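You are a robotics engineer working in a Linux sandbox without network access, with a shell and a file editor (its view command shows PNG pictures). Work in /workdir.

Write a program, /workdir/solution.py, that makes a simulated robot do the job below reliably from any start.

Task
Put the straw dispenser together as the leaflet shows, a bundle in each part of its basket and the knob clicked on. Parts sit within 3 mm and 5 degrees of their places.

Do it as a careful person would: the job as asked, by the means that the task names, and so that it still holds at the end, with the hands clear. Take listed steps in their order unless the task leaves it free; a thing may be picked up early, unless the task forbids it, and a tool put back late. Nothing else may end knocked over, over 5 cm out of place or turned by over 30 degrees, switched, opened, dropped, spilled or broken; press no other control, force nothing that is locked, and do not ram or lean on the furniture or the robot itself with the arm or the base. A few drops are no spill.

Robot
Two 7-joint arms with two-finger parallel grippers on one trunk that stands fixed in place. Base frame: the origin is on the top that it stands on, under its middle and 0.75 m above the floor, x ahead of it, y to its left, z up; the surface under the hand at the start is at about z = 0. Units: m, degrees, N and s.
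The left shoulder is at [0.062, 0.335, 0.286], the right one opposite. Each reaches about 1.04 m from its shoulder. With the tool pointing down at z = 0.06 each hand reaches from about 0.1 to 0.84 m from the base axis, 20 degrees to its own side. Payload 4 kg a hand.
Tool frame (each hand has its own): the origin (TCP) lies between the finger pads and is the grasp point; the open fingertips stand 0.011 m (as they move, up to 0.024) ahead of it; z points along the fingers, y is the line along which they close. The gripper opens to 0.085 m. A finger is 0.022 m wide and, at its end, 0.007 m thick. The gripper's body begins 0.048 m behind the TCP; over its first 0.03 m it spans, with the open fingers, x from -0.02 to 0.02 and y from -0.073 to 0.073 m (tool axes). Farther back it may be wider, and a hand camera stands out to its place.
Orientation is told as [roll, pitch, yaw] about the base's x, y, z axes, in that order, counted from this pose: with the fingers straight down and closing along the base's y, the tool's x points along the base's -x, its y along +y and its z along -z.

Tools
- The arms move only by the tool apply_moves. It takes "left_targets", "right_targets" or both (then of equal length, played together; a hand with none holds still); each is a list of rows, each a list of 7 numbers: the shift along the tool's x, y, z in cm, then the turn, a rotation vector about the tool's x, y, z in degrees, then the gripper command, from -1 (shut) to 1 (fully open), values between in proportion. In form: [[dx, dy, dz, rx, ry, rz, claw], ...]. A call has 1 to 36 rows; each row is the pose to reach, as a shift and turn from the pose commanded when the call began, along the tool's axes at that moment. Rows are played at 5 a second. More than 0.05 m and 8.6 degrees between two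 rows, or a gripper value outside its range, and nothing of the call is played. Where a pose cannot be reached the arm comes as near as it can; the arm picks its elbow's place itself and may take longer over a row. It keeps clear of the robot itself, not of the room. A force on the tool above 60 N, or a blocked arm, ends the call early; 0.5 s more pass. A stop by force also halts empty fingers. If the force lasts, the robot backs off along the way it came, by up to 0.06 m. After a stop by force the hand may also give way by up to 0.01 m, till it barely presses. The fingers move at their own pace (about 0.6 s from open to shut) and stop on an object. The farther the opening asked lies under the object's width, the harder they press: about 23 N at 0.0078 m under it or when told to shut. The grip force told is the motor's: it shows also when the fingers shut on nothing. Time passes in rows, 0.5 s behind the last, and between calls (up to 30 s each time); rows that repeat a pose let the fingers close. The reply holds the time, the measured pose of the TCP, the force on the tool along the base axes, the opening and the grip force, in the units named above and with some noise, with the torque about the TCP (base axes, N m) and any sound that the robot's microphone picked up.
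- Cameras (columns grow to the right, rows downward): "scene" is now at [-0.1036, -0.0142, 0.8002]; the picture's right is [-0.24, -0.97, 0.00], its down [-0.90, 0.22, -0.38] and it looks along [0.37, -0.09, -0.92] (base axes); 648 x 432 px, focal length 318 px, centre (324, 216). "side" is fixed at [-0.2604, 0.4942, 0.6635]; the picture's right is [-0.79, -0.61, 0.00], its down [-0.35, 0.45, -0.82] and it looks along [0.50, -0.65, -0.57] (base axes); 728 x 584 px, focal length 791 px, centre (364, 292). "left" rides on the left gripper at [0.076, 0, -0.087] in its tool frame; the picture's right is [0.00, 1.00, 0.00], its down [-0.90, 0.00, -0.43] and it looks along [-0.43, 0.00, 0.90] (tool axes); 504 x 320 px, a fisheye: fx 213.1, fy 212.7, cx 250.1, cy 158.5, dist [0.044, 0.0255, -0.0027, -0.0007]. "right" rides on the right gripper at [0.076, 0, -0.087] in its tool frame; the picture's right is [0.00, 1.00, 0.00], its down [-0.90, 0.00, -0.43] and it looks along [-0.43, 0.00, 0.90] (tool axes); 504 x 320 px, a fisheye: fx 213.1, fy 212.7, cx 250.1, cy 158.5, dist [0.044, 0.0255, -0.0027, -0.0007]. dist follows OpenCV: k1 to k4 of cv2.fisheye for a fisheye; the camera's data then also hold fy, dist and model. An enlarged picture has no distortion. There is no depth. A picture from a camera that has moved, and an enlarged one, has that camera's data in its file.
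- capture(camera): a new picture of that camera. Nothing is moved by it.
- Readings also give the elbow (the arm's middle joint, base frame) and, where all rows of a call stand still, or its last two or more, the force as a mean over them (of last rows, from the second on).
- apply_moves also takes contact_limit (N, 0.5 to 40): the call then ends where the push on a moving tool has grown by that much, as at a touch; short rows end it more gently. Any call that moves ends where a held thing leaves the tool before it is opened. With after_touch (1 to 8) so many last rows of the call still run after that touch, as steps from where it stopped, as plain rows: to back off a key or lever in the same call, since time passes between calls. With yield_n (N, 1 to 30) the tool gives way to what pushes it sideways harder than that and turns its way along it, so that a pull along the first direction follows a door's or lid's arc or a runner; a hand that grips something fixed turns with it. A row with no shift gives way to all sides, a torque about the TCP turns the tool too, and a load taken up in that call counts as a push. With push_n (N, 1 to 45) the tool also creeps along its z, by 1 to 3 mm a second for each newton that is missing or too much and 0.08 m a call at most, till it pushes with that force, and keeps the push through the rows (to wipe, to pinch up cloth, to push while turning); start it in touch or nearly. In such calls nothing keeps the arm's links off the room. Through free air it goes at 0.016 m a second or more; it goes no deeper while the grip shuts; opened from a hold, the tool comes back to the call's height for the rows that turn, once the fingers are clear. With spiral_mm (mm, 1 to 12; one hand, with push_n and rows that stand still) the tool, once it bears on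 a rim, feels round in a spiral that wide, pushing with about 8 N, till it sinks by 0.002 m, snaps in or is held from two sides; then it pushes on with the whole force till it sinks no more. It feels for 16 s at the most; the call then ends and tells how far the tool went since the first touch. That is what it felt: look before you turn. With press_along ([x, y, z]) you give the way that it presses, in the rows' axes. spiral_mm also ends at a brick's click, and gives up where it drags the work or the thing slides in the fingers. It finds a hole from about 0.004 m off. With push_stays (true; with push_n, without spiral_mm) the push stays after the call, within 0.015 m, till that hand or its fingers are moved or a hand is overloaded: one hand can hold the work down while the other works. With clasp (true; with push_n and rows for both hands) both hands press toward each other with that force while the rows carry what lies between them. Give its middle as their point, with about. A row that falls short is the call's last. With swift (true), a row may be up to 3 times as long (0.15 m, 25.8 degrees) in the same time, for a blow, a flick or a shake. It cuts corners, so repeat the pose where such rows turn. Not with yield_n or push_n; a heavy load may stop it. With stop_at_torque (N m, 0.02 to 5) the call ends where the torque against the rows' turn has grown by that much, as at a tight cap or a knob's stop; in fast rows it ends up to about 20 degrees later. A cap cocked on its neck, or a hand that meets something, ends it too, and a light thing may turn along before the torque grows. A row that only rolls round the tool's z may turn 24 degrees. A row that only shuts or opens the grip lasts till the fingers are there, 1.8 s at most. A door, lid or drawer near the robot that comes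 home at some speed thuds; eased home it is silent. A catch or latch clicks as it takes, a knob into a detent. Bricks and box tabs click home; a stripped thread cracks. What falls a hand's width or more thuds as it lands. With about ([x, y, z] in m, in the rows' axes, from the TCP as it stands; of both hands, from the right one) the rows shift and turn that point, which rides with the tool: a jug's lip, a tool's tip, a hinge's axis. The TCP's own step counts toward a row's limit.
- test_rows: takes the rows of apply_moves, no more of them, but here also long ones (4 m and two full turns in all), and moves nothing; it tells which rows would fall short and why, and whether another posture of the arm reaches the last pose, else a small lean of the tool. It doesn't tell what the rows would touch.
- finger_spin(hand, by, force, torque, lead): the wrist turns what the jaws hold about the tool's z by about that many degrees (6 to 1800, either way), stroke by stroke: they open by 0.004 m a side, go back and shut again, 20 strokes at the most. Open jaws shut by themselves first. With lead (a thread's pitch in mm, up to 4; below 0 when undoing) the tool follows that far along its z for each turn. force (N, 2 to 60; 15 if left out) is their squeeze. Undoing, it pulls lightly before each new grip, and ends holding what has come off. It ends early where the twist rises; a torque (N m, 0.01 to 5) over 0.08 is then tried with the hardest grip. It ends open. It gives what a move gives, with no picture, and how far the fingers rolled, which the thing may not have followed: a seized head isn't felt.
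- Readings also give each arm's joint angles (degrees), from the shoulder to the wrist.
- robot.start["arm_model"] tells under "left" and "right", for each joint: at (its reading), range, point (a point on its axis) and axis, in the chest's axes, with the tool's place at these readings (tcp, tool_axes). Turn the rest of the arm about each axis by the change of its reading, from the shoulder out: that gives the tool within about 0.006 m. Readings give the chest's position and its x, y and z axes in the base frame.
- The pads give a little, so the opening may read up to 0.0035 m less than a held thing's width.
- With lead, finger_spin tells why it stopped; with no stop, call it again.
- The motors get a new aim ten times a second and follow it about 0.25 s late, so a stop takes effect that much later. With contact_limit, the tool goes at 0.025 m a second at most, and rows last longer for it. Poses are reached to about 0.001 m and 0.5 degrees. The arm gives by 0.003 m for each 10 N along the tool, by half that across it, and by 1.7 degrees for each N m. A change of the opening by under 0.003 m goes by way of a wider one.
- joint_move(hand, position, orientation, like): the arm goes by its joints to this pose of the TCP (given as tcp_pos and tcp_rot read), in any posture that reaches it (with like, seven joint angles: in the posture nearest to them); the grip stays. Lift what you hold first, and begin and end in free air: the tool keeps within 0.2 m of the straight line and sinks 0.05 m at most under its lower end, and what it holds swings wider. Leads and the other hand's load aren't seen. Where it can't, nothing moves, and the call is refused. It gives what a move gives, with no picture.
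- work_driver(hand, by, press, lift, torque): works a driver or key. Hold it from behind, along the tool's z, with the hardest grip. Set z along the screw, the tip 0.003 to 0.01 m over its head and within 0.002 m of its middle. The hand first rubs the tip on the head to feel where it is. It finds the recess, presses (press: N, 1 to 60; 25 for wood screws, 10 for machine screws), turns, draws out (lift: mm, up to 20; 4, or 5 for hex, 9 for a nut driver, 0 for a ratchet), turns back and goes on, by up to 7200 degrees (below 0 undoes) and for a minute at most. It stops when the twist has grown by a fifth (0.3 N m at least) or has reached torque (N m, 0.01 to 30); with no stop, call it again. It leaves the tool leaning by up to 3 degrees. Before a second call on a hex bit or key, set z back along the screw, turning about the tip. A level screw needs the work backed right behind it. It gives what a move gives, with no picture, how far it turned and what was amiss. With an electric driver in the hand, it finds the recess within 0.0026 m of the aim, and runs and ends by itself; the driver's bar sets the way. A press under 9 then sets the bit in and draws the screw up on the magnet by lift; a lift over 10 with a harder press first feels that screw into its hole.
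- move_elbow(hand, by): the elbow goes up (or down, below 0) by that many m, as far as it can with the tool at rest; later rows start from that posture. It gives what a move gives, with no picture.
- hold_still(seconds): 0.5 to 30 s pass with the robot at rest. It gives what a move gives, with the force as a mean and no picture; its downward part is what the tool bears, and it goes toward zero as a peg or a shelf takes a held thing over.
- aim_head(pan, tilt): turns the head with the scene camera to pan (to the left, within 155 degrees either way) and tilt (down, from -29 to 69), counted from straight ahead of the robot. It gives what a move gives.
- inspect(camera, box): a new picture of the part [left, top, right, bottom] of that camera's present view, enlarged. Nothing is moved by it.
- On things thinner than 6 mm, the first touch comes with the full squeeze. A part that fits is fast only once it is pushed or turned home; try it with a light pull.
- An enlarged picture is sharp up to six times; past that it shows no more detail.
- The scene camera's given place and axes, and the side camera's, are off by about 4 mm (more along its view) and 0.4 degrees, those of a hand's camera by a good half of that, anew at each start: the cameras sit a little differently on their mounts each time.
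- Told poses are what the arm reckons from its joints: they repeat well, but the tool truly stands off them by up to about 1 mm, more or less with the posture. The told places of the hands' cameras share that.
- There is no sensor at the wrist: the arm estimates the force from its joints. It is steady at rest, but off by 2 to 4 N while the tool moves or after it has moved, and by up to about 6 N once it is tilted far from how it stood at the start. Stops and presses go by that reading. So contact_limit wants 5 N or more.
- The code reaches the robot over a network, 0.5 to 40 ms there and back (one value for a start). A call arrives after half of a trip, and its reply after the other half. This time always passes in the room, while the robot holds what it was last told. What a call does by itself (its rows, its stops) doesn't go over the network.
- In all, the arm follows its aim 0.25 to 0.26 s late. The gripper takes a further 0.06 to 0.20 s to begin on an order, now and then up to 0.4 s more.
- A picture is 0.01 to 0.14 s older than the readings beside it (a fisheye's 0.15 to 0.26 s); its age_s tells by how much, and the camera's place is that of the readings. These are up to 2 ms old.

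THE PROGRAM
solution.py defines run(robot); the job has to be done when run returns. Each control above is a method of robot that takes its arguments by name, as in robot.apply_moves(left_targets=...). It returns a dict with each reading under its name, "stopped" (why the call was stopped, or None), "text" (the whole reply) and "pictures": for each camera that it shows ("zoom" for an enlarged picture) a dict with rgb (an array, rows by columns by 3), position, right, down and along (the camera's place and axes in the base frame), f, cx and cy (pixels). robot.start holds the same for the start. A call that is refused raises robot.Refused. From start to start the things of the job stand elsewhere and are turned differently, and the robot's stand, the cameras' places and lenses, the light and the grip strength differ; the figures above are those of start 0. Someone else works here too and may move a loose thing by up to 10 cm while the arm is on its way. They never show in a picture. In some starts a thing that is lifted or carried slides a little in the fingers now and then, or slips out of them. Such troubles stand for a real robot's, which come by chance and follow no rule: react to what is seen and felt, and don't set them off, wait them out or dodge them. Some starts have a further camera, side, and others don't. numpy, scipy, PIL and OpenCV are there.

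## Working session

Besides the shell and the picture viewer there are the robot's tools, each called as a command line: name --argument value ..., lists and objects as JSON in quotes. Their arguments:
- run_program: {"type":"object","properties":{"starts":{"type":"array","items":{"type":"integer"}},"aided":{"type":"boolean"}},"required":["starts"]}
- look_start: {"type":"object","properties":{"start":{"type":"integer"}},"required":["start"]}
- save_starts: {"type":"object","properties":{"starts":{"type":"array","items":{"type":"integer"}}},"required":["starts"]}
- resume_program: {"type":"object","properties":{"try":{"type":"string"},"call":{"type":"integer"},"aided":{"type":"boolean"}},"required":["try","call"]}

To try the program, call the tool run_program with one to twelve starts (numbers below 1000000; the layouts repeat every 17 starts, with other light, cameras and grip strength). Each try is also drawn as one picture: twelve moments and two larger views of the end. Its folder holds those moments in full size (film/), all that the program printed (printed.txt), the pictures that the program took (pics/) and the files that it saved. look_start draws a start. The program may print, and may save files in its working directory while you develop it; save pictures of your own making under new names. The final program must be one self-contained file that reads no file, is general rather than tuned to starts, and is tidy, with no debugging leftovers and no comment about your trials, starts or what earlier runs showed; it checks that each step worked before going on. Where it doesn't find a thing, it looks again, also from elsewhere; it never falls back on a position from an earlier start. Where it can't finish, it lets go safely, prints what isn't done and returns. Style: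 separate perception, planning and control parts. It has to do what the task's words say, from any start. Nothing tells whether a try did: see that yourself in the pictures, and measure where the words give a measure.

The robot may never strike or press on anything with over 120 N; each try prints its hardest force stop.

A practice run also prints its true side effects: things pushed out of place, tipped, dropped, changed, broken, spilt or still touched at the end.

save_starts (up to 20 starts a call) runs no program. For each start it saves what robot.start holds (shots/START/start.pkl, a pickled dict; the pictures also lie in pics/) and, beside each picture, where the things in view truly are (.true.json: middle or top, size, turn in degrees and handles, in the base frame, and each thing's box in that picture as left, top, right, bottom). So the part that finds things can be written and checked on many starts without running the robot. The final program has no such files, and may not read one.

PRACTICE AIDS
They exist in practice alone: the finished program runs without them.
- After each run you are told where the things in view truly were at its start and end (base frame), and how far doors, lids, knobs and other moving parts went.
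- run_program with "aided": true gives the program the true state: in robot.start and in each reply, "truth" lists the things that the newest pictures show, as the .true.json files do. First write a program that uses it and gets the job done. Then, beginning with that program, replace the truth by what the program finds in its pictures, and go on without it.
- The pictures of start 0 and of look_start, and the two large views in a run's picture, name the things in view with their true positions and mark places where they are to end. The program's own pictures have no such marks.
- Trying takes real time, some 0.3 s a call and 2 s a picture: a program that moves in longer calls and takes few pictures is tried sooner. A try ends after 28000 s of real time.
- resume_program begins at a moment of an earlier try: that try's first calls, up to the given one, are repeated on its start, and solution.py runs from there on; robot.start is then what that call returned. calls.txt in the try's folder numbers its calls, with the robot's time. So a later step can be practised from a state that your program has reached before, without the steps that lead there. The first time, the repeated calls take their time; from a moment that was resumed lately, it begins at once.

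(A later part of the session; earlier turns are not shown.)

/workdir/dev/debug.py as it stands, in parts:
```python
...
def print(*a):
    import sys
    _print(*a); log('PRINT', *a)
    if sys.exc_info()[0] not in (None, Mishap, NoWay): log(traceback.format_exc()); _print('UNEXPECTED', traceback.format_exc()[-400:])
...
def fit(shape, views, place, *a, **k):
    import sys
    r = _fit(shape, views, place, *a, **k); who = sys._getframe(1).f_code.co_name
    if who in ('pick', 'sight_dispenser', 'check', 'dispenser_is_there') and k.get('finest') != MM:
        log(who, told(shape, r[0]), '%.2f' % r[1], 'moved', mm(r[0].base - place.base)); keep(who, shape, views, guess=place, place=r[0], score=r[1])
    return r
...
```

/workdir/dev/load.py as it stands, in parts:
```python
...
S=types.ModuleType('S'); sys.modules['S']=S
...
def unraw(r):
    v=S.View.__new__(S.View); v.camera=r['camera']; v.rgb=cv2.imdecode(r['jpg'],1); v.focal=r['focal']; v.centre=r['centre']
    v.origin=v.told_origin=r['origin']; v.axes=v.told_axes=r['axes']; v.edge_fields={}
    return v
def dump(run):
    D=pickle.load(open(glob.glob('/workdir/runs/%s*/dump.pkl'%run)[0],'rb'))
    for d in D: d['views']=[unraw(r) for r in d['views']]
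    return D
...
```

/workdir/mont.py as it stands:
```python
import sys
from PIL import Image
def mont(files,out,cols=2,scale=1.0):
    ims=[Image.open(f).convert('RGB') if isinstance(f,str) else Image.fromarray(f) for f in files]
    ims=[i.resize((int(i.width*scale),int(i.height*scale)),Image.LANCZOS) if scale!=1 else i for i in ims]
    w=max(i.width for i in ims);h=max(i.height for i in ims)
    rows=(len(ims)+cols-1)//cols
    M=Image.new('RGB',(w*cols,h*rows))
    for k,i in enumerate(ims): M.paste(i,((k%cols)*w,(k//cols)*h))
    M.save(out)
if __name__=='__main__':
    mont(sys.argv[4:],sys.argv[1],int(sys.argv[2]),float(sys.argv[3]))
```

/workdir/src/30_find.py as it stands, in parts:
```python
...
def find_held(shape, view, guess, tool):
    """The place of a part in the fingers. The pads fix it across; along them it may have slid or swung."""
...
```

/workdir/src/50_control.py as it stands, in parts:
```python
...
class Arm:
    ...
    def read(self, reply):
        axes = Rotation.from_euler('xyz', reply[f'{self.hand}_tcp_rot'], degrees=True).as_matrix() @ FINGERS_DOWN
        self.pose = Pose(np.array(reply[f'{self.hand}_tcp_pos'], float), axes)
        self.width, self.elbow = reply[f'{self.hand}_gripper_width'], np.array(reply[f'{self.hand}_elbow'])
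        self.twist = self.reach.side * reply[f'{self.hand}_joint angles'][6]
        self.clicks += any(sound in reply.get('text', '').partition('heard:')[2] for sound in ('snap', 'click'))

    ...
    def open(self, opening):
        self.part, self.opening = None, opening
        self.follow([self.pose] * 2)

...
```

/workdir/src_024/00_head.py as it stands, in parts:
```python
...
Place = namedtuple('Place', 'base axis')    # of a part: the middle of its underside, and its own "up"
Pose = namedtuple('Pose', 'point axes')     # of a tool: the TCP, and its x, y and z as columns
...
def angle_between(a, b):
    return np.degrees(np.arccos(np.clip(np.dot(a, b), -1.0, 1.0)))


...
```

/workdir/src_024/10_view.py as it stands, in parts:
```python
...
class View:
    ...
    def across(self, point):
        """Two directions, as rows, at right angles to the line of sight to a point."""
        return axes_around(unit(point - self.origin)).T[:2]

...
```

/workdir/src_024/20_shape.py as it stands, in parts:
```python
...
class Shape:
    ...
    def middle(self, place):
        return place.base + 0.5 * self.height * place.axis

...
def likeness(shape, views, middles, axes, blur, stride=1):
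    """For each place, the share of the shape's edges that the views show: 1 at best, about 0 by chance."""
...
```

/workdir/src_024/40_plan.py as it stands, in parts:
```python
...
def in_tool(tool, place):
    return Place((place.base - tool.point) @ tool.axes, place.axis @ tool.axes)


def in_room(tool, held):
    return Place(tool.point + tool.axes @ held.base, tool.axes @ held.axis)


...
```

```bash
cd /workdir && sed -n 1,300p src/40_plan.py
```

```text
# =====================================================================================================
# PLANNING
# =====================================================================================================

FINGERS_DOWN = np.diag([-1.0, 1.0, -1.0])
CRUISE = 0.19       # an empty hand travels at least this high, above all the parts
APPROACH = 0.06     # the straight way into a grasp and out of it
HOVER = 0.02        # a part is aimed from this far above where it first meets the dispenser
PAD_HALF = 0.011    # half a finger's width
STEEPEST_HAND = 66  # the greatest tilt of a hand near the counter

# In the dispenser: heights above the foot's underside, and how far from the axis a bundle stands.
BASKET_RIM, STRAW_TOP, LID_SEAT, JAR_TOP, ROD_TOP = 0.048, 0.117, 0.12, 0.126, 0.164
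BUNDLE_RING = 0.013


@dataclass(eq=False)
class Part:
    name: str
    shape: Shape
    convincing: float   # the likeness that it has in close views, and other things have not
    tilts: tuple        # at which it may lie about, besides upright
    width: float        # between the pads
    opening: float      # of the fingers round it
    tips: float         # height of the fingertips on it in a grip along its axis
    waist: tuple        # the heights between which it has that width
    crosswise: tuple    # heights at which it may be gripped aslant
    steepest: float     # the greatest slant of a grip in which it may be put in
    leans: tuple        # tilts at which it may be put down
    mouth: float        # height of its base where it first meets the dispenser
    seat: float         # height of its base when it is in place
    place: Place = None
    seated: bool = False
    left_at: np.ndarray = None      # where it last left the fingers
    cornered: bool = False          # whether the hand last met something on its way to it
    attempts: int = 0
    tried: list = field(default_factory=list)       # the plans that were tried on it


def parts_in_order():
    """The steps of the leaflet that follow the foot."""
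    jar = Part('jar', JAR, convincing=0.36, tilts=(10, 78, 90, 102), width=0.056, opening=0.074, tips=0.092,
               waist=(0, 0.118), crosswise=(0.08, 0.065, 0.095, 0.04), steepest=0, leans=(0, 90),
               mouth=0.022, seat=0.008)
    basket = Part('basket', BASKET, convincing=0.38, tilts=(11, 80, 95), width=0.006, opening=0.034, tips=0.124,
                  waist=(0.04, 0.15), crosswise=(0.12, 0.09, 0.065), steepest=0, leans=(0, 10, 95),
                  mouth=JAR_TOP, seat=0.012)
    bundles = [Part(f'bundle {number}', BUNDLE, convincing=0.36, tilts=(70, 90), width=0.0163, opening=0.028,
                    tips=0.091, waist=(0.003, 0.099), crosswise=(0.093, 0.08, 0.05), steepest=90, leans=(0, 90),
                    mouth=ROD_TOP, seat=0.015) for number in (1, 2, 3)]
    lid = Part('lid', LID, convincing=0.45, tilts=(12, 45, 90, 135, 168, 180), width=0.056, opening=0.074, tips=0.0075,
               waist=(0.006, 0.014), crosswise=(0.01,), steepest=0, leans=(0, 20, 60, 72, 170),
               mouth=ROD_TOP, seat=LID_SEAT)
    knob = Part('knob', KNOB, convincing=0.44, tilts=(90, 120, 180), width=0.024, opening=0.042, tips=0.004,
                waist=(0.004, 0.016), crosswise=(0.011,), steepest=90, leans=(0, 15, 90, 170),
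                mouth=ROD_TOP, seat=0.152)
    return [jar, basket, *bundles, lid, knob]


def shifted(pose, shift):
    return Pose(pose.point + shift, pose.axes)


def backed_off(pose, distance=APPROACH):
    return shifted(pose, -distance * pose.axes[:, 2])


def at_cruising_height(pose):
    return shifted(pose, max(CRUISE - pose.point[2], 0) * UP)


def over_ground(pose):
    return shifted(pose, 0.035 * UP)


def in_tool(tool, place):
    return Place((place.base - tool.point) @ tool.axes, place.axis @ tool.axes)


def in_room(tool, held):
    return Place(tool.point + tool.axes @ held.base, tool.axes @ held.axis)


def swing(a, b):
    """The least turn that takes one direction to another."""
    return turn(unit(np.cross(a, b)) * angle_between(a, b))


def spins(step):
    """Turns about the vertical, all round."""
    return turn(np.arange(0, 360, step)[:, None] * UP)


def cheapest_first(options, *further_costs):
    """Yields (total cost, option) in rising order, working the dear further costs out only where needed."""
    heap = [(cost, i, 0) for i, (cost, _) in enumerate(options) if np.isfinite(cost)]
    heapq.heapify(heap)
    while heap and np.isfinite(heap[0][0]):
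        cost, i, done = heapq.heappop(heap)
        if done < len(further_costs):
            heapq.heappush(heap, (cost + further_costs[done](options[i][1]), i, done + 1))
        else:
            yield cost, options[i][1]


# ---- The hand and the arm -------------------------------------------------------------------------------

def tips_ahead(opening):
    """How far the fingertips stand ahead of the TCP: they swing forward as they close."""
    return 0.024 - 0.0572 + np.sqrt(0.0572 ** 2 - (opening / 2 - 0.0055) ** 2)


def box_skin(low, high, step):
    points = grid(*(np.linspace(a, b, 2 + int((b - a) / step)) for a, b in zip(low, high)))
    return points[np.any(np.isclose(points, low) | np.isclose(points, high), axis=1)]


@lru_cache(maxsize=None)
def hand_skin(opening, with_pads=True):
    """Points on the hand, its camera and the wrist, in the tool frame."""
    gap, tip = opening / 2 / MM, tips_ahead(opening) / MM
    half = [box_skin((-20, 0, -95), (20, 30, -48), 8), box_skin((-20, 30, -95), (20, 65 + 0.19 * gap, -42), 9),
            box_skin((-13, gap + 8, -48), (13, gap + 30, tip - 40), 9)]
    if with_pads:
        half += [box_skin((-11, gap, tip - 38), (11, gap + 13.5, tip - 6), 6),
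                 box_skin((-11, gap, tip - 6), (11, gap + 7, tip), 5)]
    mounts = [box_skin((38, -18, -115), (97, 18, -80), 10), box_skin((30, -45, -165), (75, 45, -135), 13),
              box_skin((-58, -17, -122), (-33, 17, -83), 10)]
    wrist = [(38 if z > -135 else 46) * heading(azimuth) + z * UP
             for z in (-88, -105, -125, *range(-145, -380, -26)) for azimuth in range(0, 360, 20)]
    return np.concatenate([*half, np.concatenate(half) * [1, -1, 1], *mounts, wrist]) * MM


def laden_skin(part, held):
    return np.concatenate([hand_skin(part.width), part.shape.skin(held, 0.008)])


def swept(points, poses):
    return np.concatenate([pose.point + points @ pose.axes.T for pose in poses])


class Reach:
    """An arm with its elbow up. Twist is the tool's roll from where the camera points away from the shoulder."""
    UPPER, FORE, HAND = 0.4208, 0.3143, 0.3094

    def __init__(self, hand):
        self.side = 1 if hand == 'left' else -1     # the right arm is the left one's mirror image
        self.shoulder = np.array([0.062, 0.335 * self.side, 0.286])

    def links(self, point, along):
        span = point - self.HAND * along - self.shoulder
        length, way = np.linalg.norm(span), unit(span)
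        out = np.clip((self.UPPER ** 2 - self.FORE ** 2 + length ** 2) / (2 * length), -self.UPPER, self.UPPER)
        upper = out * way + np.sqrt(self.UPPER ** 2 - out ** 2) * unit(UP - way[2] * way)
        return upper, span - upper

    def pose(self, point, along, twist):
        y = unit(np.cross(along, self.links(point, along)[1]))
        return Pose(np.asarray(point, float), np.column_stack([np.cross(y, along), y, along]) @ turn(twist * UP))

    def twist(self, pose):
        roll = self.pose(pose.point, pose.axes[:, 2], 0).axes.T @ pose.axes
        return np.degrees(np.arctan2(roll[1, 0], roll[0, 0]))

    def joints(self, pose):
        """The joint angles for a pose with the fingers down."""
        upper, fore = map(unit, self.links(pose.point, pose.axes[:, 2]))
        azimuth, lean = np.degrees([np.arctan2(fore[1], fore[0]), np.arcsin(upper @ unit(fore * [1, 1, 0]))])
        return [-self.side * azimuth, lean, 0.0, angle_between(upper, fore), 0.0, angle_between(fore, pose.axes[:, 2]),
                self.side * self.twist(pose)]

    def strain(self, pose, most_twist=160, least_bend=24):
        """A cost that grows toward the arm's limits and is infinite beyond them. The wrist should bend the
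        same way as the elbow or sideways: on the way to any other bend, the elbow swings far out."""
        upper, fore = self.links(pose.point, pose.axes[:, 2])
        length, bend = np.linalg.norm(upper + fore), angle_between(unit(fore), pose.axes[:, 2])
        inward = unit(fore * (upper @ fore) - upper * (fore @ fore)) @ pose.axes[:, 2]
        margin = min((length - 0.255) / 0.05, (0.722 - length) / 0.04, (bend - least_bend) / 20, (113 - bend) / 10,
                     (np.hypot(*(upper + fore)[:2]) - 0.09) / 0.08, (inward + 0.25) / 0.3)
        twist = abs(self.twist(pose))
        return np.inf if margin < 0 or twist > most_twist else 0.3 * max(1 - margin, (twist - 90) / 50, 0) ** 2

    def glide(self, start, start_twist, goal, via=None, step=0.035):
        """Poses, a row apart, from one pose to another. The wrist turns the way that its limits allow."""
        via = (start.point + goal.point) / 2 if via is None else via
        twist = self.twist(goal)
        count = 1 + int(max(np.linalg.norm(goal.point - start.point) / step, abs(twist - start_twist) / 7.5))
        while count < 150:
            poses = [self.pose((1 - s) ** 2 * start.point + 2 * s * (1 - s) * via + s ** 2 * goal.point,
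                               unit((1 - s) * start.axes[:, 2] + s * goal.axes[:, 2]),
                               (1 - s) * start_twist + s * twist)
                     for s in np.linspace(0, 1, count + 1)]
            excess = max(max(np.linalg.norm(b.point - a.point) / 1.2 / step, turn_between(a, b) / 7.8)
                         for a, b in zip(poses, poses[1:]))
            if excess <= 1:
                return poses[1:]
            count = 1 + int(count * excess)
        return None


def turn_between(a, b):
    return np.degrees(np.arccos(np.clip((np.sum(a.axes * b.axes) - 1) / 2, -1, 1)))


def straight(start, goal, step):
    """Poses, a row apart, along a straight line, for moves that turn the tool little."""
    roll = Rotation.from_matrix(goal.axes @ start.axes.T).as_rotvec(degrees=True)
    count = 1 + int(max(np.linalg.norm(goal.point - start.point) / step, np.linalg.norm(roll) / 5))
    return [Pose(start.point + s * (goal.point - start.point), turn(s * roll) @ start.axes)
            for s in np.arange(1, count + 1) / count]


# ---- What stands in the way -------------------------------------------------------------------------------

def box(middle, half, axes=np.eye(3)):
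    """The distance from a box, as a function of points."""
    def distance(points):
        x, y, z = (np.abs(points @ axis - np.dot(middle, axis)) - reach for axis, reach in zip(axes.T, half))
        outside = np.sqrt(np.maximum(x, 0) ** 2 + np.maximum(y, 0) ** 2 + np.maximum(z, 0) ** 2)
        return outside + np.minimum(np.maximum(np.maximum(x, y), z), 0)
    return distance


MAST_FOOT = Shape([(0, 0, 0), (62, 0, 0), (62, 45, 0), (40, 45, 0), (40, 90, 0), (0, 90, 0)])
ROBOT_BODY = [partial(MAST_FOOT.distance, upright([0, 0, 0])), box([-0.0225, 0, 0.095], [0.0975, 0.026, 0.01]),
              box([-0.09, 0, 0.4], [0.02, 0.02, 0.32], turn([0, -16.7, 0])),
              *(box([0.05, y, 0.17], [0.055, 0.055, 0.17]) for y in (0.335, -0.335))]


class Room:
    """The counter with all that stands on it."""

    def __init__(self, parts):
        self.parts = parts
        self.foot = None
        self.furnish(None, None)
        self.set_clutter(np.zeros(level_grid(CLUTTER_STEP).shape[:2]))

    def furnish(self, board, leaflet):
        self.floors, self.blocks, self.fixtures = [lambda points: points[..., 2]], [], list(ROBOT_BODY)
        if board is not None:
            origin, axes = board * [1, 1, 0], turn(board[2] * UP)
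            self.floors.append(box(origin, [*BOARD_HALF, BOARD_TOP], axes))
            self.blocks.append(box(origin + axes @ BLOCK_TOP * [1, 1, 0], [*BLOCK_HALF, BLOCK_TOP[2]], axes))
        if leaflet is not None:
            origin, axes = leaflet * [1, 1, 0], turn(leaflet[2] * UP)
            rise, behind = axes @ LEAFLET_RISE, axes @ np.cross([0, 1, 0], unit(LEAFLET_RISE))
            half = [0.1, LEAFLET_HALF_WIDTH, np.linalg.norm(rise) / 2]
            self.fixtures.append(box(origin + rise / 2 + 0.1 * behind, half,
                                     np.column_stack([behind, axes[:, 1], unit(rise)])))
            self.fixtures.append(lambda points: origin[0] + rise[0] + 0.05 - points[..., 0])

    def set_clutter(self, heights):
        """Beyond the work area, clutter is taken to stand everywhere."""
        filled = np.arange(0.5, 22) * CLUTTER_STEP < np.pad(heights, 1, constant_values=CLUTTER_TOP)[..., None]
        outside, inside = (np.maximum(ndimage.distance_transform_edt(cells) - 0.5, 0) for cells in (~filled, filled))
        self.clutter_gaps = CLUTTER_STEP * (outside - inside)

    def clutter(self, points):
        cells = (points - [WORK_AREA[0][0], WORK_AREA[1][0], 0]) / CLUTTER_STEP + [1, 1, -0.5]
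        return ndimage.map_coordinates(self.clutter_gaps, np.moveaxis(cells, -1, 0), order=1, mode='nearest')

    def solids(self, without=None):
        """The foot and the parts whose places are known, as (shape, place)."""
        known = [(part.shape, part.place) for part in self.parts if part is not without and part.place is not None]
        return known if self.foot is None else [(FOOT, self.foot), *known]

    def taken(self, points, margin=3 * MM, with_block=True):
        """Which points lie in or just by a known thing."""
        return np.any([distance(points) < margin for distance in self.fixtures + with_block * self.blocks] +
                      [encloses(shape, place, points, margin) for shape, place in self.solids()], axis=0)

    def admits(self, shape, place):
        """Whether a part can be there at all: neither sunk in the counter nor inside a fixture."""
        middle = shape.middle(place)
        return middle[2] > shape.resting(place.axis, -0.01) and all(thing(middle) > 0 for thing in self.fixtures)

    def on_dispenser(self, part):
        return apart(part.shape.middle(part.place), self.foot.base) < 0.045

    def lost_by_dispenser(self, part):
        return part.left_at is not None and apart(part.left_at, self.foot.base) < 0.1

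    def ground(self, point):
        """The height of the ground under a point: the counter's or the board's."""
        return BOARD_TOP * any(floor(point * [1, 1, 0]) < 0 for floor in self.floors[1:])

    def things(self, without):
        """For each thing of known shape above the ground, the distance from it as a function of points."""
        return self.blocks + self.fixtures + [partial(shape.distance, place) for shape, place in self.solids(without)]

    def crowd(self, points, without):
        """The share of the points that lie in something."""
        distances = (*self.floors, *self.things(without), self.clutter)
        return np.any([distance(points) < 0 for distance in distances], axis=0).mean()

    def cost(self, points, without=None, comfort=0.02):
        """Grows as the points near things and is infinite where they touch one. Clutter, whose shape is
```

```bash
cd /workdir && sed -n 300,545p src/40_plan.py; cat dev/debug.py
```

```text
        """Grows as the points near things and is infinite where they touch one. Clutter, whose shape is
        only roughly known, never forbids; the ground, which is known best, may be neared the most."""
        gaps = [4 * floor(points).min() for floor in self.floors]
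        gaps += [thing(points).min() for thing in self.things(without)]
        if min(gaps) < 0.5 * MM:
            return np.inf
        gaps = np.array([*gaps, self.clutter(points).min()])
        return float(np.sum(np.maximum(1 - gaps / comfort, 0) ** 2))

    def open_spots(self, without):
        """Places on level ground with room round them, as (cost, point), the nearer the foot the cheaper."""
        ring = np.array([radius * heading(azimuth) for radius in (0.02, 0.045) for azimuth in range(0, 360, 30)])
        spots = []
        for spot in grid(np.arange(0.12, 0.42, 0.03), np.arange(-0.3, 0.34, 0.03), [0.0]):
            levels = {self.ground(point) for point in spot + ring}
            if len(levels) == 1:
                spot = spot + levels.pop() * UP
                around = np.concatenate([spot + ring + level * UP for level in (0.01, 0.04, 0.09)])
                spots.append((self.cost(around, without, comfort=0.03) + 0.5 * apart(spot, self.foot.base), spot))
        return sorted((entry for entry in spots if np.isfinite(entry[0])), key=lambda entry: entry[0])


# ---- Grasps, deliveries, viewpoints and routes ----------------------------------------------------------------

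# A direct plan delivers into the dispenser, any other onto the counter, for a better grip from there.
Plan = namedtuple('Plan', 'hand place grip grasp direct delivery')
Stroke = namedtuple('Stroke', 'point axes shift')   # a pose, and the way that the tool goes on from there


class Planner:
    def __init__(self, room):
        self.room = room
        self.reach = {hand: Reach(hand) for hand in HANDS}

    def plans(self, part, seats, hand_out):
        """Ways to take a part up and deliver it, the best first. Those like one that was tried count as worse."""
        grips = list(self.grips(part))
        spots = lru_cache(maxsize=None)(lambda: self.rests(part, seats))
        options = []
        for place in [part.place, flipped(BUNDLE, part.place)] if part.shape is BUNDLE else [part.place]:
            across = np.cross(UP, place.axis)
            y = unit(across) if np.linalg.norm(across) > 0.02 else np.array([0.0, 1.0, 0.0])
            frames = np.column_stack([np.cross(y, place.axis), y, place.axis]) @ spins(15)
            for (i, (cost, slant, grip)), axes in product(enumerate(grips), frames):
                grasp = Pose(place.base + axes @ grip.point, axes @ grip.axes)
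                tilt = angle_between(grasp.axes[:, 2], -UP)
                if tilt < STEEPEST_HAND:
                    cost += 0.15 * (tilt / 45) ** 2 + (abs(grasp.axes[2, 1]) if slant else 0)
                    for hand, direct in product(HANDS, (True, False) if slant <= part.steepest else (False,)):
                        tried = sum(old.hand == hand and turn_between(old.grasp, grasp) < 25 for old in part.tried)
                        options.append((cost + 0.1 * (hand != hand_out) + 0.7 * (not direct) + 0.4 * tried,
                                        Plan(hand, place, i, grasp, direct, None)))

        @lru_cache(maxsize=None)
        def delivery(hand, i, direct):
            held = in_tool(grips[i][2], upright([0, 0, 0]))
            haste = 1 + sum(not plan.direct for plan in part.tried)
            ways = (self.insertions(hand, part, held, seats) if direct else
                    self.set_downs(hand, part, held, spots(), haste=haste))
            return next(ways, (np.inf, None))

        for _, plan in cheapest_first(options, lambda plan: self.strain(plan.hand, plan.grasp),
                                      lambda plan: self.grasp_cost(part, plan.grasp),
                                      lambda plan: delivery(plan.hand, plan.grip, plan.direct)[0]):
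            yield plan._replace(delivery=delivery(plan.hand, plan.grip, plan.direct)[1])

    def strain(self, hand, pose):
        return self.reach[hand].strain(pose) + self.reach[hand].strain(backed_off(pose))

    @staticmethod
    def grips(part):
        """Tool poses on a part that stands at the origin, as (cost, slant from its axis, pose)."""
        ahead = tips_ahead(part.width)
        yield 0.0, 0, Pose((part.tips + ahead) * UP, FINGERS_DOWN)
        waist = np.linspace(*part.waist, 50)[:, None] * UP
        for slant, side, (rank, height) in product(range(15, 180, 15), (1, -1), enumerate(part.crosswise)):
            axes = turn([0, side * slant, 0]) @ FINGERS_DOWN
            for depth in np.array([-4, -1, 2, 5, 9, 14]) * MM:
                grip = Pose(height * UP + (depth - ahead) * axes[:, 2], axes)
                x, _, z = ((waist - grip.point) @ axes).T
                bite = np.minimum(PAD_HALF - np.abs(x), ahead - z).max()    # how far inside the pads' border it lies
                gap = part.shape.distance(upright([0, 0, 0]), swept(hand_skin(part.width, False), [grip])).min()
                if bite > 3 * MM and gap > 4 * MM:
                    cost = 0.15 * (min(slant, 60) / 45) ** 2 + 0.05 * rank + 0.18 * PAD_HALF / bite - 5 * depth
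                    yield cost, slant, grip

    def grasp_cost(self, part, grasp):
        way_in = [backed_off(grasp, share * APPROACH) for share in (0, 0.33, 0.67, 1)]
        points = [swept(hand_skin(part.opening), way_in), swept(hand_skin(part.width), [grasp])]
        if not self.room.on_dispenser(part):
            points.append(part.shape.skin(part.place, 0.01) - APPROACH * grasp.axes[:, 2])
        return self.room.cost(np.concatenate(points), without=part)

    def strokes(self, hand, part):
        """Ways to draw a part out of a corner with shut fingers pressed on its top, the best first.
        A part that rolls goes half as far as the fingers, and must stay under them."""
        skin, near = part.shape.skin(part.place, 4 * MM), np.arange(-0.1, 0.1, 4 * MM)
        bottom, height = skin[:, 2].min(), skin[:, 2].max()
        top = skin[skin[:, 2] > height - 3 * MM].mean(axis=0) * [1, 1, 0] + (height + tips_ahead(0.0)) * UP
        around = grid(top[0] + near, top[1] + near, [max(bottom, 0) + 4 * MM])
        around = around[part.shape.distance(part.place, around) < 0.025]
        options = []
        for azimuth in range(0, 360, 15):
            way = heading(azimuth)
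            crowd = sum(self.room.crowd(around + far * way, part) for far in (0.01, 0.025, 0.05))
            cost = 3 * crowd + 0.5 * abs(way @ part.place.axis)
            for spin, lead in product((0, 180), np.array([4, 0, -3, -6]) * MM):
                axes = turn((azimuth + spin) * UP) @ FINGERS_DOWN
                options.append((cost - 40 * lead, Stroke(top - lead * way, axes, 2 * (PAD_HALF - MM + lead) * way)))

        def crowding(stroke):
            poses = [backed_off(stroke), stroke, shifted(stroke, stroke.shift)]
            return 0.1 * self.room.cost(swept(hand_skin(0.0), poses), part)

        return cheapest_first(options, partial(self.strain, hand), crowding)

    def insertions(self, hand, part, held, seats, now=None):
        """Tool poses that put a held part on one of the seats, as (cost, pose), the best first."""
        options = []
        for seat, spin in product(seats, range(0, 360, 15)):
            axes = turn(spin * UP) @ swing(FINGERS_DOWN @ held.axis, UP) @ FINGERS_DOWN
            radial = abs(axes[:, 1] @ unit((seat - self.room.foot.base) * [1, 1, 0]))     # a finger would be by the rod
            cost = np.inf if radial > (0.3 if axes[2, 2] < -0.6 else 0.55) else radial
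            pose = self.release_pose(part, held, seat, axes)
            if part.shape is BUNDLE:    # it should be between the dividers when it is let go
                cost += 40 * max(in_room(pose, held).base[2] - self.room.foot.base[2] - BASKET_RIM + 3 * MM, 0)
            cost += self.reach[hand].strain(pose) + self.reach[hand].strain(self.hover_pose(part, held, pose))
            options.append((cost + self.wrist_turn(hand, now, pose), pose))

        def crowding(pose):
            return 0.3 * self.room.cost(swept(hand_skin(part.opening), [pose, backed_off(pose, 0.03)]), part)

        return cheapest_first(options, crowding)

    def release_pose(self, part, held, seat, axes):
        """Where the hand lets go: with the part on its seat or, for a bundle, with the fingers just over the jar."""
        pose = Pose(seat - axes @ held.base, axes)
        if part.shape is not BUNDLE:
            return pose
        x, y, z = (swept(hand_skin(part.width), [pose]) - self.room.foot.base).T
        return shifted(pose, (JAR_TOP + 2.5 * MM - z[np.hypot(x, y) < JAR.radius + 6 * MM].min()) * UP)

    def hover_pose(self, part, held, pose, above=HOVER):
        return shifted(pose, (self.room.foot.base[2] + part.mouth + above - in_room(pose, held).base[2]) * UP)

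    def wrist_turn(self, hand, now, pose):
        return 0.0 if now is None else abs(self.reach[hand].twist(pose) - self.reach[hand].twist(now)) / 1500

    def rests(self, part, seats):
        """Open spots from which a hand that reaches the dispenser can take the part along its axis."""
        height = part.tips + tips_ahead(part.width)
        held = in_tool(Pose(height * UP, FINGERS_DOWN), upright([0, 0, 0]))
        able = [self.reach[hand] for hand in HANDS if next(self.insertions(hand, part, held, seats), None)]
        spots = [(cost + min((reach.strain(reach.pose(spot + height * UP, -UP, 0)) for reach in able), default=0), spot)
                 for cost, spot in self.room.open_spots(part)]
        spread = []
        for cost, spot in sorted(spots, key=lambda entry: entry[0]):
            if np.isfinite(cost) and all(apart(spot, other) > 0.05 for _, other in spread):
                spread.append((cost, spot))
        return spread[:20]

    def righting_cost(self, part, place):
        """How hard it would be to take a lying part aslant, in order to stand it up."""
        if place.axis[2] > 0.5:
            return 0.0
        top = unit(place.axis * [1, 1, 0])
        along, y = -unit(0.7 * top + UP), np.cross(top, UP)
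        pose = Pose(part.shape.middle(place) - 0.03 * along, np.column_stack([np.cross(y, along), y, along]))
        cost = min(self.strain(hand, pose) for hand in HANDS)
        return min(1.0, cost if cost > 1 else cost + self.room.cost(swept(hand_skin(part.opening), [pose]), part))

    def set_downs(self, hand, part, held, spots, now=None, haste=1):
        """Tool poses that put a held part down on one of the spots, the more upright the more haste there is."""
        options = []
        slant = angle_between(held.axis, -UP)
        for lean in (lean for lean in part.leans if -20 < slant - lean < STEEPEST_HAND):
            top = turn(lean * unit(np.cross(held.axis, -UP))) @ held.axis
            axes = swing(FINGERS_DOWN @ top, UP) @ FINGERS_DOWN
            point = part.shape.resting(axes @ held.axis, 0) * UP - axes @ part.shape.middle(held)
            if point[2] + (hand_skin(part.width) @ axes[2]).min() > MM:
                options += [(cost + haste * (lean / 100 + (lean / 90) ** 2), Pose(spot + spin @ point, spin @ axes))
                            for (cost, spot), spin in product(spots, spins(30))]

        def crowding(pose):
            points = [swept(hand_skin(part.width), [pose]), swept(hand_skin(part.opening), [pose, backed_off(pose)])]
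            return self.room.cost(np.concatenate(points), part)

        return cheapest_first(options, lambda pose: self.strain(hand, pose) + self.wrist_turn(hand, now, pose),
                              crowding, lambda pose: 3 * self.righting_cost(part, in_room(pose, held)))

    def viewpoint(self, hand, now, target, slopes, skin, carried=None):
        """A pose from which the hand's camera sees the target, from above or from one of the slopes aside.
        With a load, the hand may lean in order to see past it."""
        options, blocked_rays = [], unit(skin[skin[:, 2] > 0] - CAMERA_ON_TOOL)
        leans = (0,) if carried is None else (0, -22, 22)
        for slope, spin, lean, height in product(slopes, range(0, 360, 20), leans, np.arange(CRUISE, 0.37, 0.025)):
            axes = turn(spin * UP) @ turn([lean, 0, 0]) @ FINGERS_DOWN
            rise = height - CAMERA_ON_TOOL[2] - target[2]
            right, down, depth = CAMERA_AXES_ON_TOOL @ (-(slope + UP) @ axes)
            if rise > 0.14 and abs(right) < 0.65 * depth and -0.53 * depth < down < 0.05 * depth:
                pose = Pose(target + rise * (slope + UP) - axes @ CAMERA_ON_TOOL, axes)
                hidden = np.max(blocked_rays @ unit(-(slope + UP) @ axes)) > np.cos(0.032 / rise)
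                options.append((2 * height + 0.5 * apart(pose.point, now.point) + 2 * hidden + abs(lean) / 60, pose))

        def further_cost(pose):
            cost = self.reach[hand].strain(pose) + 2 * self.wrist_turn(hand, now, pose)
            return cost + self.room.cost(swept(skin, [pose]), carried, comfort=0.03) if np.isfinite(cost) else cost

        return cheapest_first(options, further_cost)

    def route(self, hand, start, twist, goal, skin, carried=None):
        """Rows from one pose to another. A small load, which would bounce far, is kept low for most of the way."""
        reach, back = self.reach[hand], start.point - goal.point
        if carried is not None and carried.shape.height < 0.05 and back[2] < -0.05:
            for short in np.arange(0.1, np.hypot(*back[:2]) - 0.03, 0.02):
                gate = shifted(goal, short * unit(back * [1, 1, 0]) + back[2] * UP)
                if reach.strain(gate) + self.room.cost(swept(skin, [gate]), carried, comfort=0.03) < 0.4:
                    legs = (self.hop(hand, start, twist, gate, skin, carried),
                            self.hop(hand, gate, reach.twist(gate), goal, skin, carried))
                    if all(legs):
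                        return legs[0] + legs[1]
        return self.hop(hand, start, twist, goal, skin, carried)

    def hop(self, hand, start, twist, goal, skin, carried):
        """Rows from one pose to another: up, across at the lowest free height, and down. A load goes
        across at the height of the higher end, if the arm reaches that far."""
        reach, (low, high) = self.reach[hand], sorted((start.point[2], goal.point[2]))
        floor, climb_cost = (max(low, CRUISE), 2) if carried is None else (high, 6)
        sides = [None, *(np.array([x, (start.point[1] + goal.point[1]) / 2, 0]) for x in (0.2, 0.36, 0.5))]
        heights = [*np.arange(floor, 0.46, 0.025), *np.arange(floor - 0.025, max(low, CRUISE), -0.025)]
        options = [(max(climb_cost * (height - floor), 15 * (floor - height)) + 0.1 * (side is not None),
                    (height, side)) for height, side in product(heights, sides)]
        routes = {}

        def further_cost(option):
            height, side = option
            ends = [shifted(pose, max(height - pose.point[2], 0) * UP) for pose in (start, goal)]
            via = None if side is None else side + max(end.point[2] for end in ends) * UP
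            across = reach.glide(ends[0], twist + (reach.twist(ends[0]) - twist + 180) % 360 - 180, ends[1], via)
            raised = [ends[0]] if height > start.point[2] else []
            if across is None or any(np.isinf(reach.strain(pose, 200, 12)) for pose in raised + across):
                return np.inf
            routes[id(option)] = straight(start, ends[0], 0.025) + across + straight(ends[1], goal, 0.025)
            return self.room.cost(swept(skin, [ends[0], *across]), carried, comfort=0.03)

        return next((routes[id(option)] for _, option in cheapest_first(options, further_cost)), None)


# ---- development hooks (not part of the final file)
import pickle, time, traceback, functools
CAP = 2400; DROP = 0; DRAG = 0; LOG = open('log.txt', 'w'); DUMP = []; T0 = time.process_time(); W0 = time.time(); COST = {}; STATE = {'truth': {}, 'time': 0, 'calls': 0}
def log(*a):
    LOG.write('%4.0f %3d %3.0f %4.0f ' % (STATE['time'], STATE['calls'], time.process_time() - T0, time.time() - W0) + ' '.join(str(x) for x in a) + '\n'); LOG.flush()
_print = print
def print(*a):
    import sys
    _print(*a); log('PRINT', *a)
    if sys.exc_info()[0] not in (None, Mishap, NoWay): log(traceback.format_exc()); _print('UNEXPECTED', traceback.format_exc()[-400:])
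mm = lambda v: '[' + ' '.join('%.1f' % (x * 1000) for x in v) + ']'
NAMES = {FOOT: 'foot', JAR: 'jar', BASKET: 'basket', BUNDLE: 'bundle', LID: 'lid', KNOB: 'knob', JAR_RIM: 'rim'}
def told(shape, place):
    n = NAMES.get(shape, '?'); m = shape.middle(place); s = '%s %s tilt %.1f' % (n, mm(m), angle_between(place.axis, UP))
    T = [t for t in STATE['truth'] if t['name'].endswith('jar' if n == 'rim' else n)]
    if T:
        t = min(T, key=lambda t: np.linalg.norm(m - t['centre'])); s += ' (err %s tilt %s)' % (mm(m - t['centre']), t['tilt'])
    return s
class Spy:
    def __init__(self, robot): self.__dict__.update(r=robot, start=robot.start, Refused=robot.Refused)
    def __getattr__(self, name):
        f = getattr(self.r, name)
        def call(**k):
            STATE['calls'] += 1
            if STATE['time'] > CAP: raise RuntimeError('debug cap')
            w = time.time()
            if name == 'apply_moves' and STATE.pop('drop', None):
                key = [n for n in k if n.endswith('_targets')][0]; rows = k[key][:1 + int(RNG.uniform() * len(k[key]))]
                r = f(**{key: rows + [rows[-1][:6] + [min(2 * (STATE['w'] + 0.006) / 0.085 - 1, 1)]] * 3}); log('INJECTED drop at', mm(r[key[:-8] + '_tcp_pos']))
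                k = {key: [[0, 0, 0, 0, 0, 0, -1]] * 4}
            try: r = f(**k)
            except self.Refused as e: log('REFUSED', name, str(e)[:200]); raise
            c = COST.setdefault(name, [0, 0]); c[0] += 1; c[1] += time.time() - w
            STATE['time'] = r.get('time', STATE['time'])
            if r.get('truth'): STATE['truth'] = r['truth']
            ex = [l for l in r['text'].split('\n') if not l.startswith(('left_', 'right_', 'chest', 'head', 'time', 'left joints allow', 'right joints allow'))]
            if name == 'test_rows':
                if 'would fall short' in r['text']: log('   test', r['text'][:260].replace('\n', ' '))
            elif name in ('apply_moves', 'joint_move') and (ex or r['stopped'] or 'contact_limit' in k or name == 'joint_move'):
                h = k.get('hand') or ('left' if 'left_targets' in k else 'right')
                log('   ', name[:5], h[0], mm(r[h + '_tcp_pos']), 'F', r[h + '_contact_force'], 'w %.1f' % (r[h + '_gripper_width'] * 1000), 'q', [round(q) for q in r[h + '_joint angles']], ' '.join(ex).replace('the force on the tool changed by as much as was asked', 'touch')[:90])
            if name == 'apply_moves':
                h = 'left' if 'left_targets' in k else 'right'; R = Reach(h)
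                ax = Rotation.from_euler('xyz', r[h + '_tcp_rot'], degrees=True).as_matrix() @ FINGERS_DOWN
                off = np.array(r[h + '_elbow']) - R.shoulder - R.links(np.array(r[h + '_tcp_pos']), ax[:, 2])[0]
                if off[2] < -0.07: log('ELBOW off', h, mm(off), r[h + '_elbow'])
                if np.linalg.norm(r[h + '_contact_force']) > 9: log('FORCE', h, r[h + '_contact_force'], mm(r[h + '_tcp_pos']))
            if name == 'move_elbow': log('    elbow by %.2f' % k['by'], r[k['hand'] + '_elbow'], [round(q) for q in r[k['hand'] + '_joint angles']], ' '.join(ex)[:100])
            return r
        return call
def raw(v): return dict(camera=v.camera, jpg=cv2.imencode('.png', v.rgb)[1], focal=v.focal, centre=v.centre, origin=v.origin, axes=v.axes)
def hook(owner, name, after):
    f = owner[name] if isinstance(owner, dict) else getattr(owner, name)
    @functools.wraps(f)
    def g(*a, **k):
        r = f(*a, **k); after(r, *a, **k); return r
    if isinstance(owner, dict): owner[name] = g
    else: setattr(owner, name, g)
G = globals()
def keep(tag, shape, views, **k): DUMP.append(dict(tag=tag, shape=NAMES.get(shape), views=[raw(v) for v in views], truth=STATE['truth'], call=STATE['calls'], **{n: tuple(v) if isinstance(v, tuple) else v for n, v in k.items()}))
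def _pin(r, shape, tilts, views, place): log('pin', told(shape, r[0]), '%.2f' % r[1], len(views)); keep('pin', shape, views, guess=place, place=r[0], score=r[1])
def _held(r, shape, view, guess, tool):
    log('held', told(shape, r[0]), '%.2f' % r[1], 'moved', mm((r[0].base - guess.base) @ tool.axes), '%.1f' % angle_between(r[0].axis, guess.axis)); keep('held', shape, [view], guess=guess, tool=tool, place=r[0], score=r[1])
def _stock(r, job, views):
    keep('survey', None, views)
    for s, p in job.room.solids(): log('survey', told(s, p), '%.2f' % likeness(s, views, s.middle(p)[None], p.axis[None], 0.8 * MM)[0])
def _plan(r, job, part):
    if r is None: return log('plan', part.name, 'NONE')
    log('plan', part.name, r.hand, 'direct' if r.direct else 'staged', 'tilt %.0f twist %.0f slant %.0f' % (angle_between(r.grasp.axes[:, 2], -UP), job.planner.reach[r.hand].twist(r.grasp), angle_between(r.grasp.axes[:, 2], -r.place.axis)), 'cost %.2f' % job.planner.grasp_cost(part, r.grasp), 'to', mm(r.delivery.point))
_fit = fit; DEPTH = [0]
def fit(shape, views, place, *a, **k):
    import sys
    r = _fit(shape, views, place, *a, **k); who = sys._getframe(1).f_code.co_name
    if who in ('pick', 'sight_dispenser', 'check', 'dispenser_is_there') and k.get('finest') != MM:
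        log(who, told(shape, r[0]), '%.2f' % r[1], 'moved', mm(r[0].base - place.base)); keep(who, shape, views, guess=place, place=r[0], score=r[1])
    return r
hook(G, 'find_stuck', lambda r, s, *a: log('stuck', told(s, r[0]), '%.2f' % r[1])); hook(Job, 'drag', lambda r, job, part: log('DRAGGED', r, told(part.shape, part.place))); hook(G, 'pin_down', _pin); hook(G, 'find_held', _held); hook(Job, 'take_stock', _stock); hook(Job, 'choose', _plan)
hook(G, 'divider_azimuth', lambda r, *a: log('dividers %.0f %.2f' % r, [(t['yaw'] + 90) % 120 for t in STATE['truth'] if t['name'].endswith('basket')]))
hook(G, 'find_straw_ends', lambda r, v, g: r[1] > 0.33 and log('ends', mm(r[0] - g), '%.2f' % r[1]))
hook(Job, 'check', lambda r, job, arm, part, least: log('CHECK', part.name, r))
hook(Arm, 'grip', lambda r, arm, part: log('grip', part.name, '%.1f' % (arm.width * 1000)))
_cruise = Arm.cruise; DROPPED = set()
def cruise(arm, route):
    if DROP and arm.part is not None and arm.part.name not in DROPPED and arm.part.name[:6] + arm.part.name[7:] not in ('bundle1', 'bundle3')[int(RNG.integers(2)):]:
        DROPPED.add(arm.part.name); cut = int(RNG.uniform(0, 0.95) * len(route))
        if cut > 1: _cruise(arm, route[:cut])
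        STATE['drop'] = True; STATE['w'] = arm.part.width; arm.follow(route[cut:cut + 2])
    return _cruise(arm, route)
Arm.cruise = cruise
_examine = Job.examine; FORCED = set()
def examine(job, part):
    _examine(job, part)
    if DRAG and part.shape.skin(part.place)[:, 2].max() < 0.075 and part.name not in FORCED and (part.left_at is not None or RNG.uniform() < 0.3):
        FORCED.add(part.name); part.cornered = True
Job.examine = examine
def run(robot):
    G['RNG'] = np.random.default_rng(int(np.asarray(robot.start['pictures']['scene']['rgb']).sum()))
    try: Job(Spy(robot)).run()
    except Exception: log(traceback.format_exc()); _print(traceback.format_exc()[-700:])
    finally: pickle.dump(DUMP, open('dump.pkl', 'wb')); log('END', {k: (v[0], round(v[1])) for k, v in COST.items()})
```

```bash
cd /workdir && cat > tmp/t38.py <<'EOF'
exec(open('dev/load.py').read())
H=[h for h in pickle.load(open('tmp/held.pkl','rb')) if h['shape']=='bundle']
MM=S.MM; sh=S.BUNDLE; out=[]
for h in H:
    v=unraw(h['view']); tool=S.Pose(*h['tool']); guess=S.in_room(tool,S.Place(*h['first']))
    x,y,z=tool.axes.T; shifts=np.array([x,0.4*y,z])*MM
    s0=S.likeness(sh,[v],sh.middle(guess)[None],guess.axis[None],sh.detail)[0]
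    R={'prior':(guess,s0)}
    R['across']=S.fit(sh,[v],guess,0.7*MM*v.across(sh.middle(guess)),(),blur=1.2*MM,finest=sh.detail,rounds=8)
    R['xy']=S.fit(sh,[v],guess,[0.7*MM*x,0.4*MM*y],(),blur=1.2*MM,finest=sh.detail,rounds=8)
    R['shift']=S.fit(sh,[v],guess,shifts,(),blur=1.2*MM,finest=sh.detail)
    R['full']=S.fit(sh,[v],guess,shifts,(y,0.4*x),blur=1.2*MM,finest=sh.detail)
    R['old']=S.find_held(sh,v,guess,tool)
    tr=(h['truth']-tool.point)@tool.axes
    out.append(dict(run=h['run'],call=h['call'],slant=np.degrees(np.arctan2(h['first'][1][0],-h['first'][1][2])),tilt=h['tilt'],
       R={k:((sh.middle(S.in_tool(tool,p))-tr)*1000,s,S.angle_between(p.axis,S.UP)-h['tilt'],S.angle_between(p.axis,guess.axis)) for k,(p,s) in R.items()}))
pickle.dump(out,open('tmp/t38.pkl','wb'))
for k in out[0]['R']:
    E=np.array([np.r_[o['R'][k][0],o['R'][k][2]] for o in out]); print(k,len(E),np.percentile(np.abs(E),[50,90,98],axis=0).T.round(1).tolist(),'score',np.percentile([o['R'][k][1] for o in out],[2,10,50]))
EOF
time python3 tmp/t38.py
```

```text
prior 315 [[0.6, 1.9, 16.6], [0.4, 0.9, 1.3], [0.3, 1.1, 2.4], [0.4, 13.7, 178.8]] score [0.07 0.2  0.49]
across 315 [[0.7, 1.6, 16.0], [0.5, 1.3, 1.7], [0.4, 1.1, 1.9], [0.4, 13.7, 178.8]] score [0.19 0.43 0.59]
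xy 315 [[0.7, 1.7, 15.8], [0.5, 1.3, 1.7], [0.3, 1.1, 2.4], [0.4, 13.7, 178.8]] score [0.18 0.44 0.59]
shift 315 [[0.6, 1.9, 13.1], [0.5, 1.2, 1.6], [0.7, 2.3, 8.4], [0.4, 13.7, 178.8]] score [0.24 0.49 0.59]
full 315 [[1.2, 2.9, 13.6], [0.5, 1.2, 1.7], [1.7, 4.1, 6.8], [0.9, 21.8, 178.5]] score [0.28 0.54 0.63]
old 315 [[0.9, 3.2, 10.7], [0.5, 1.2, 1.6], [1.2, 5.1, 10.2], [0.6, 16.7, 178.8]] score [0.48 0.54 0.62]
real	0m39.164s
user	0m38.929s
sys	0m0.299s
```

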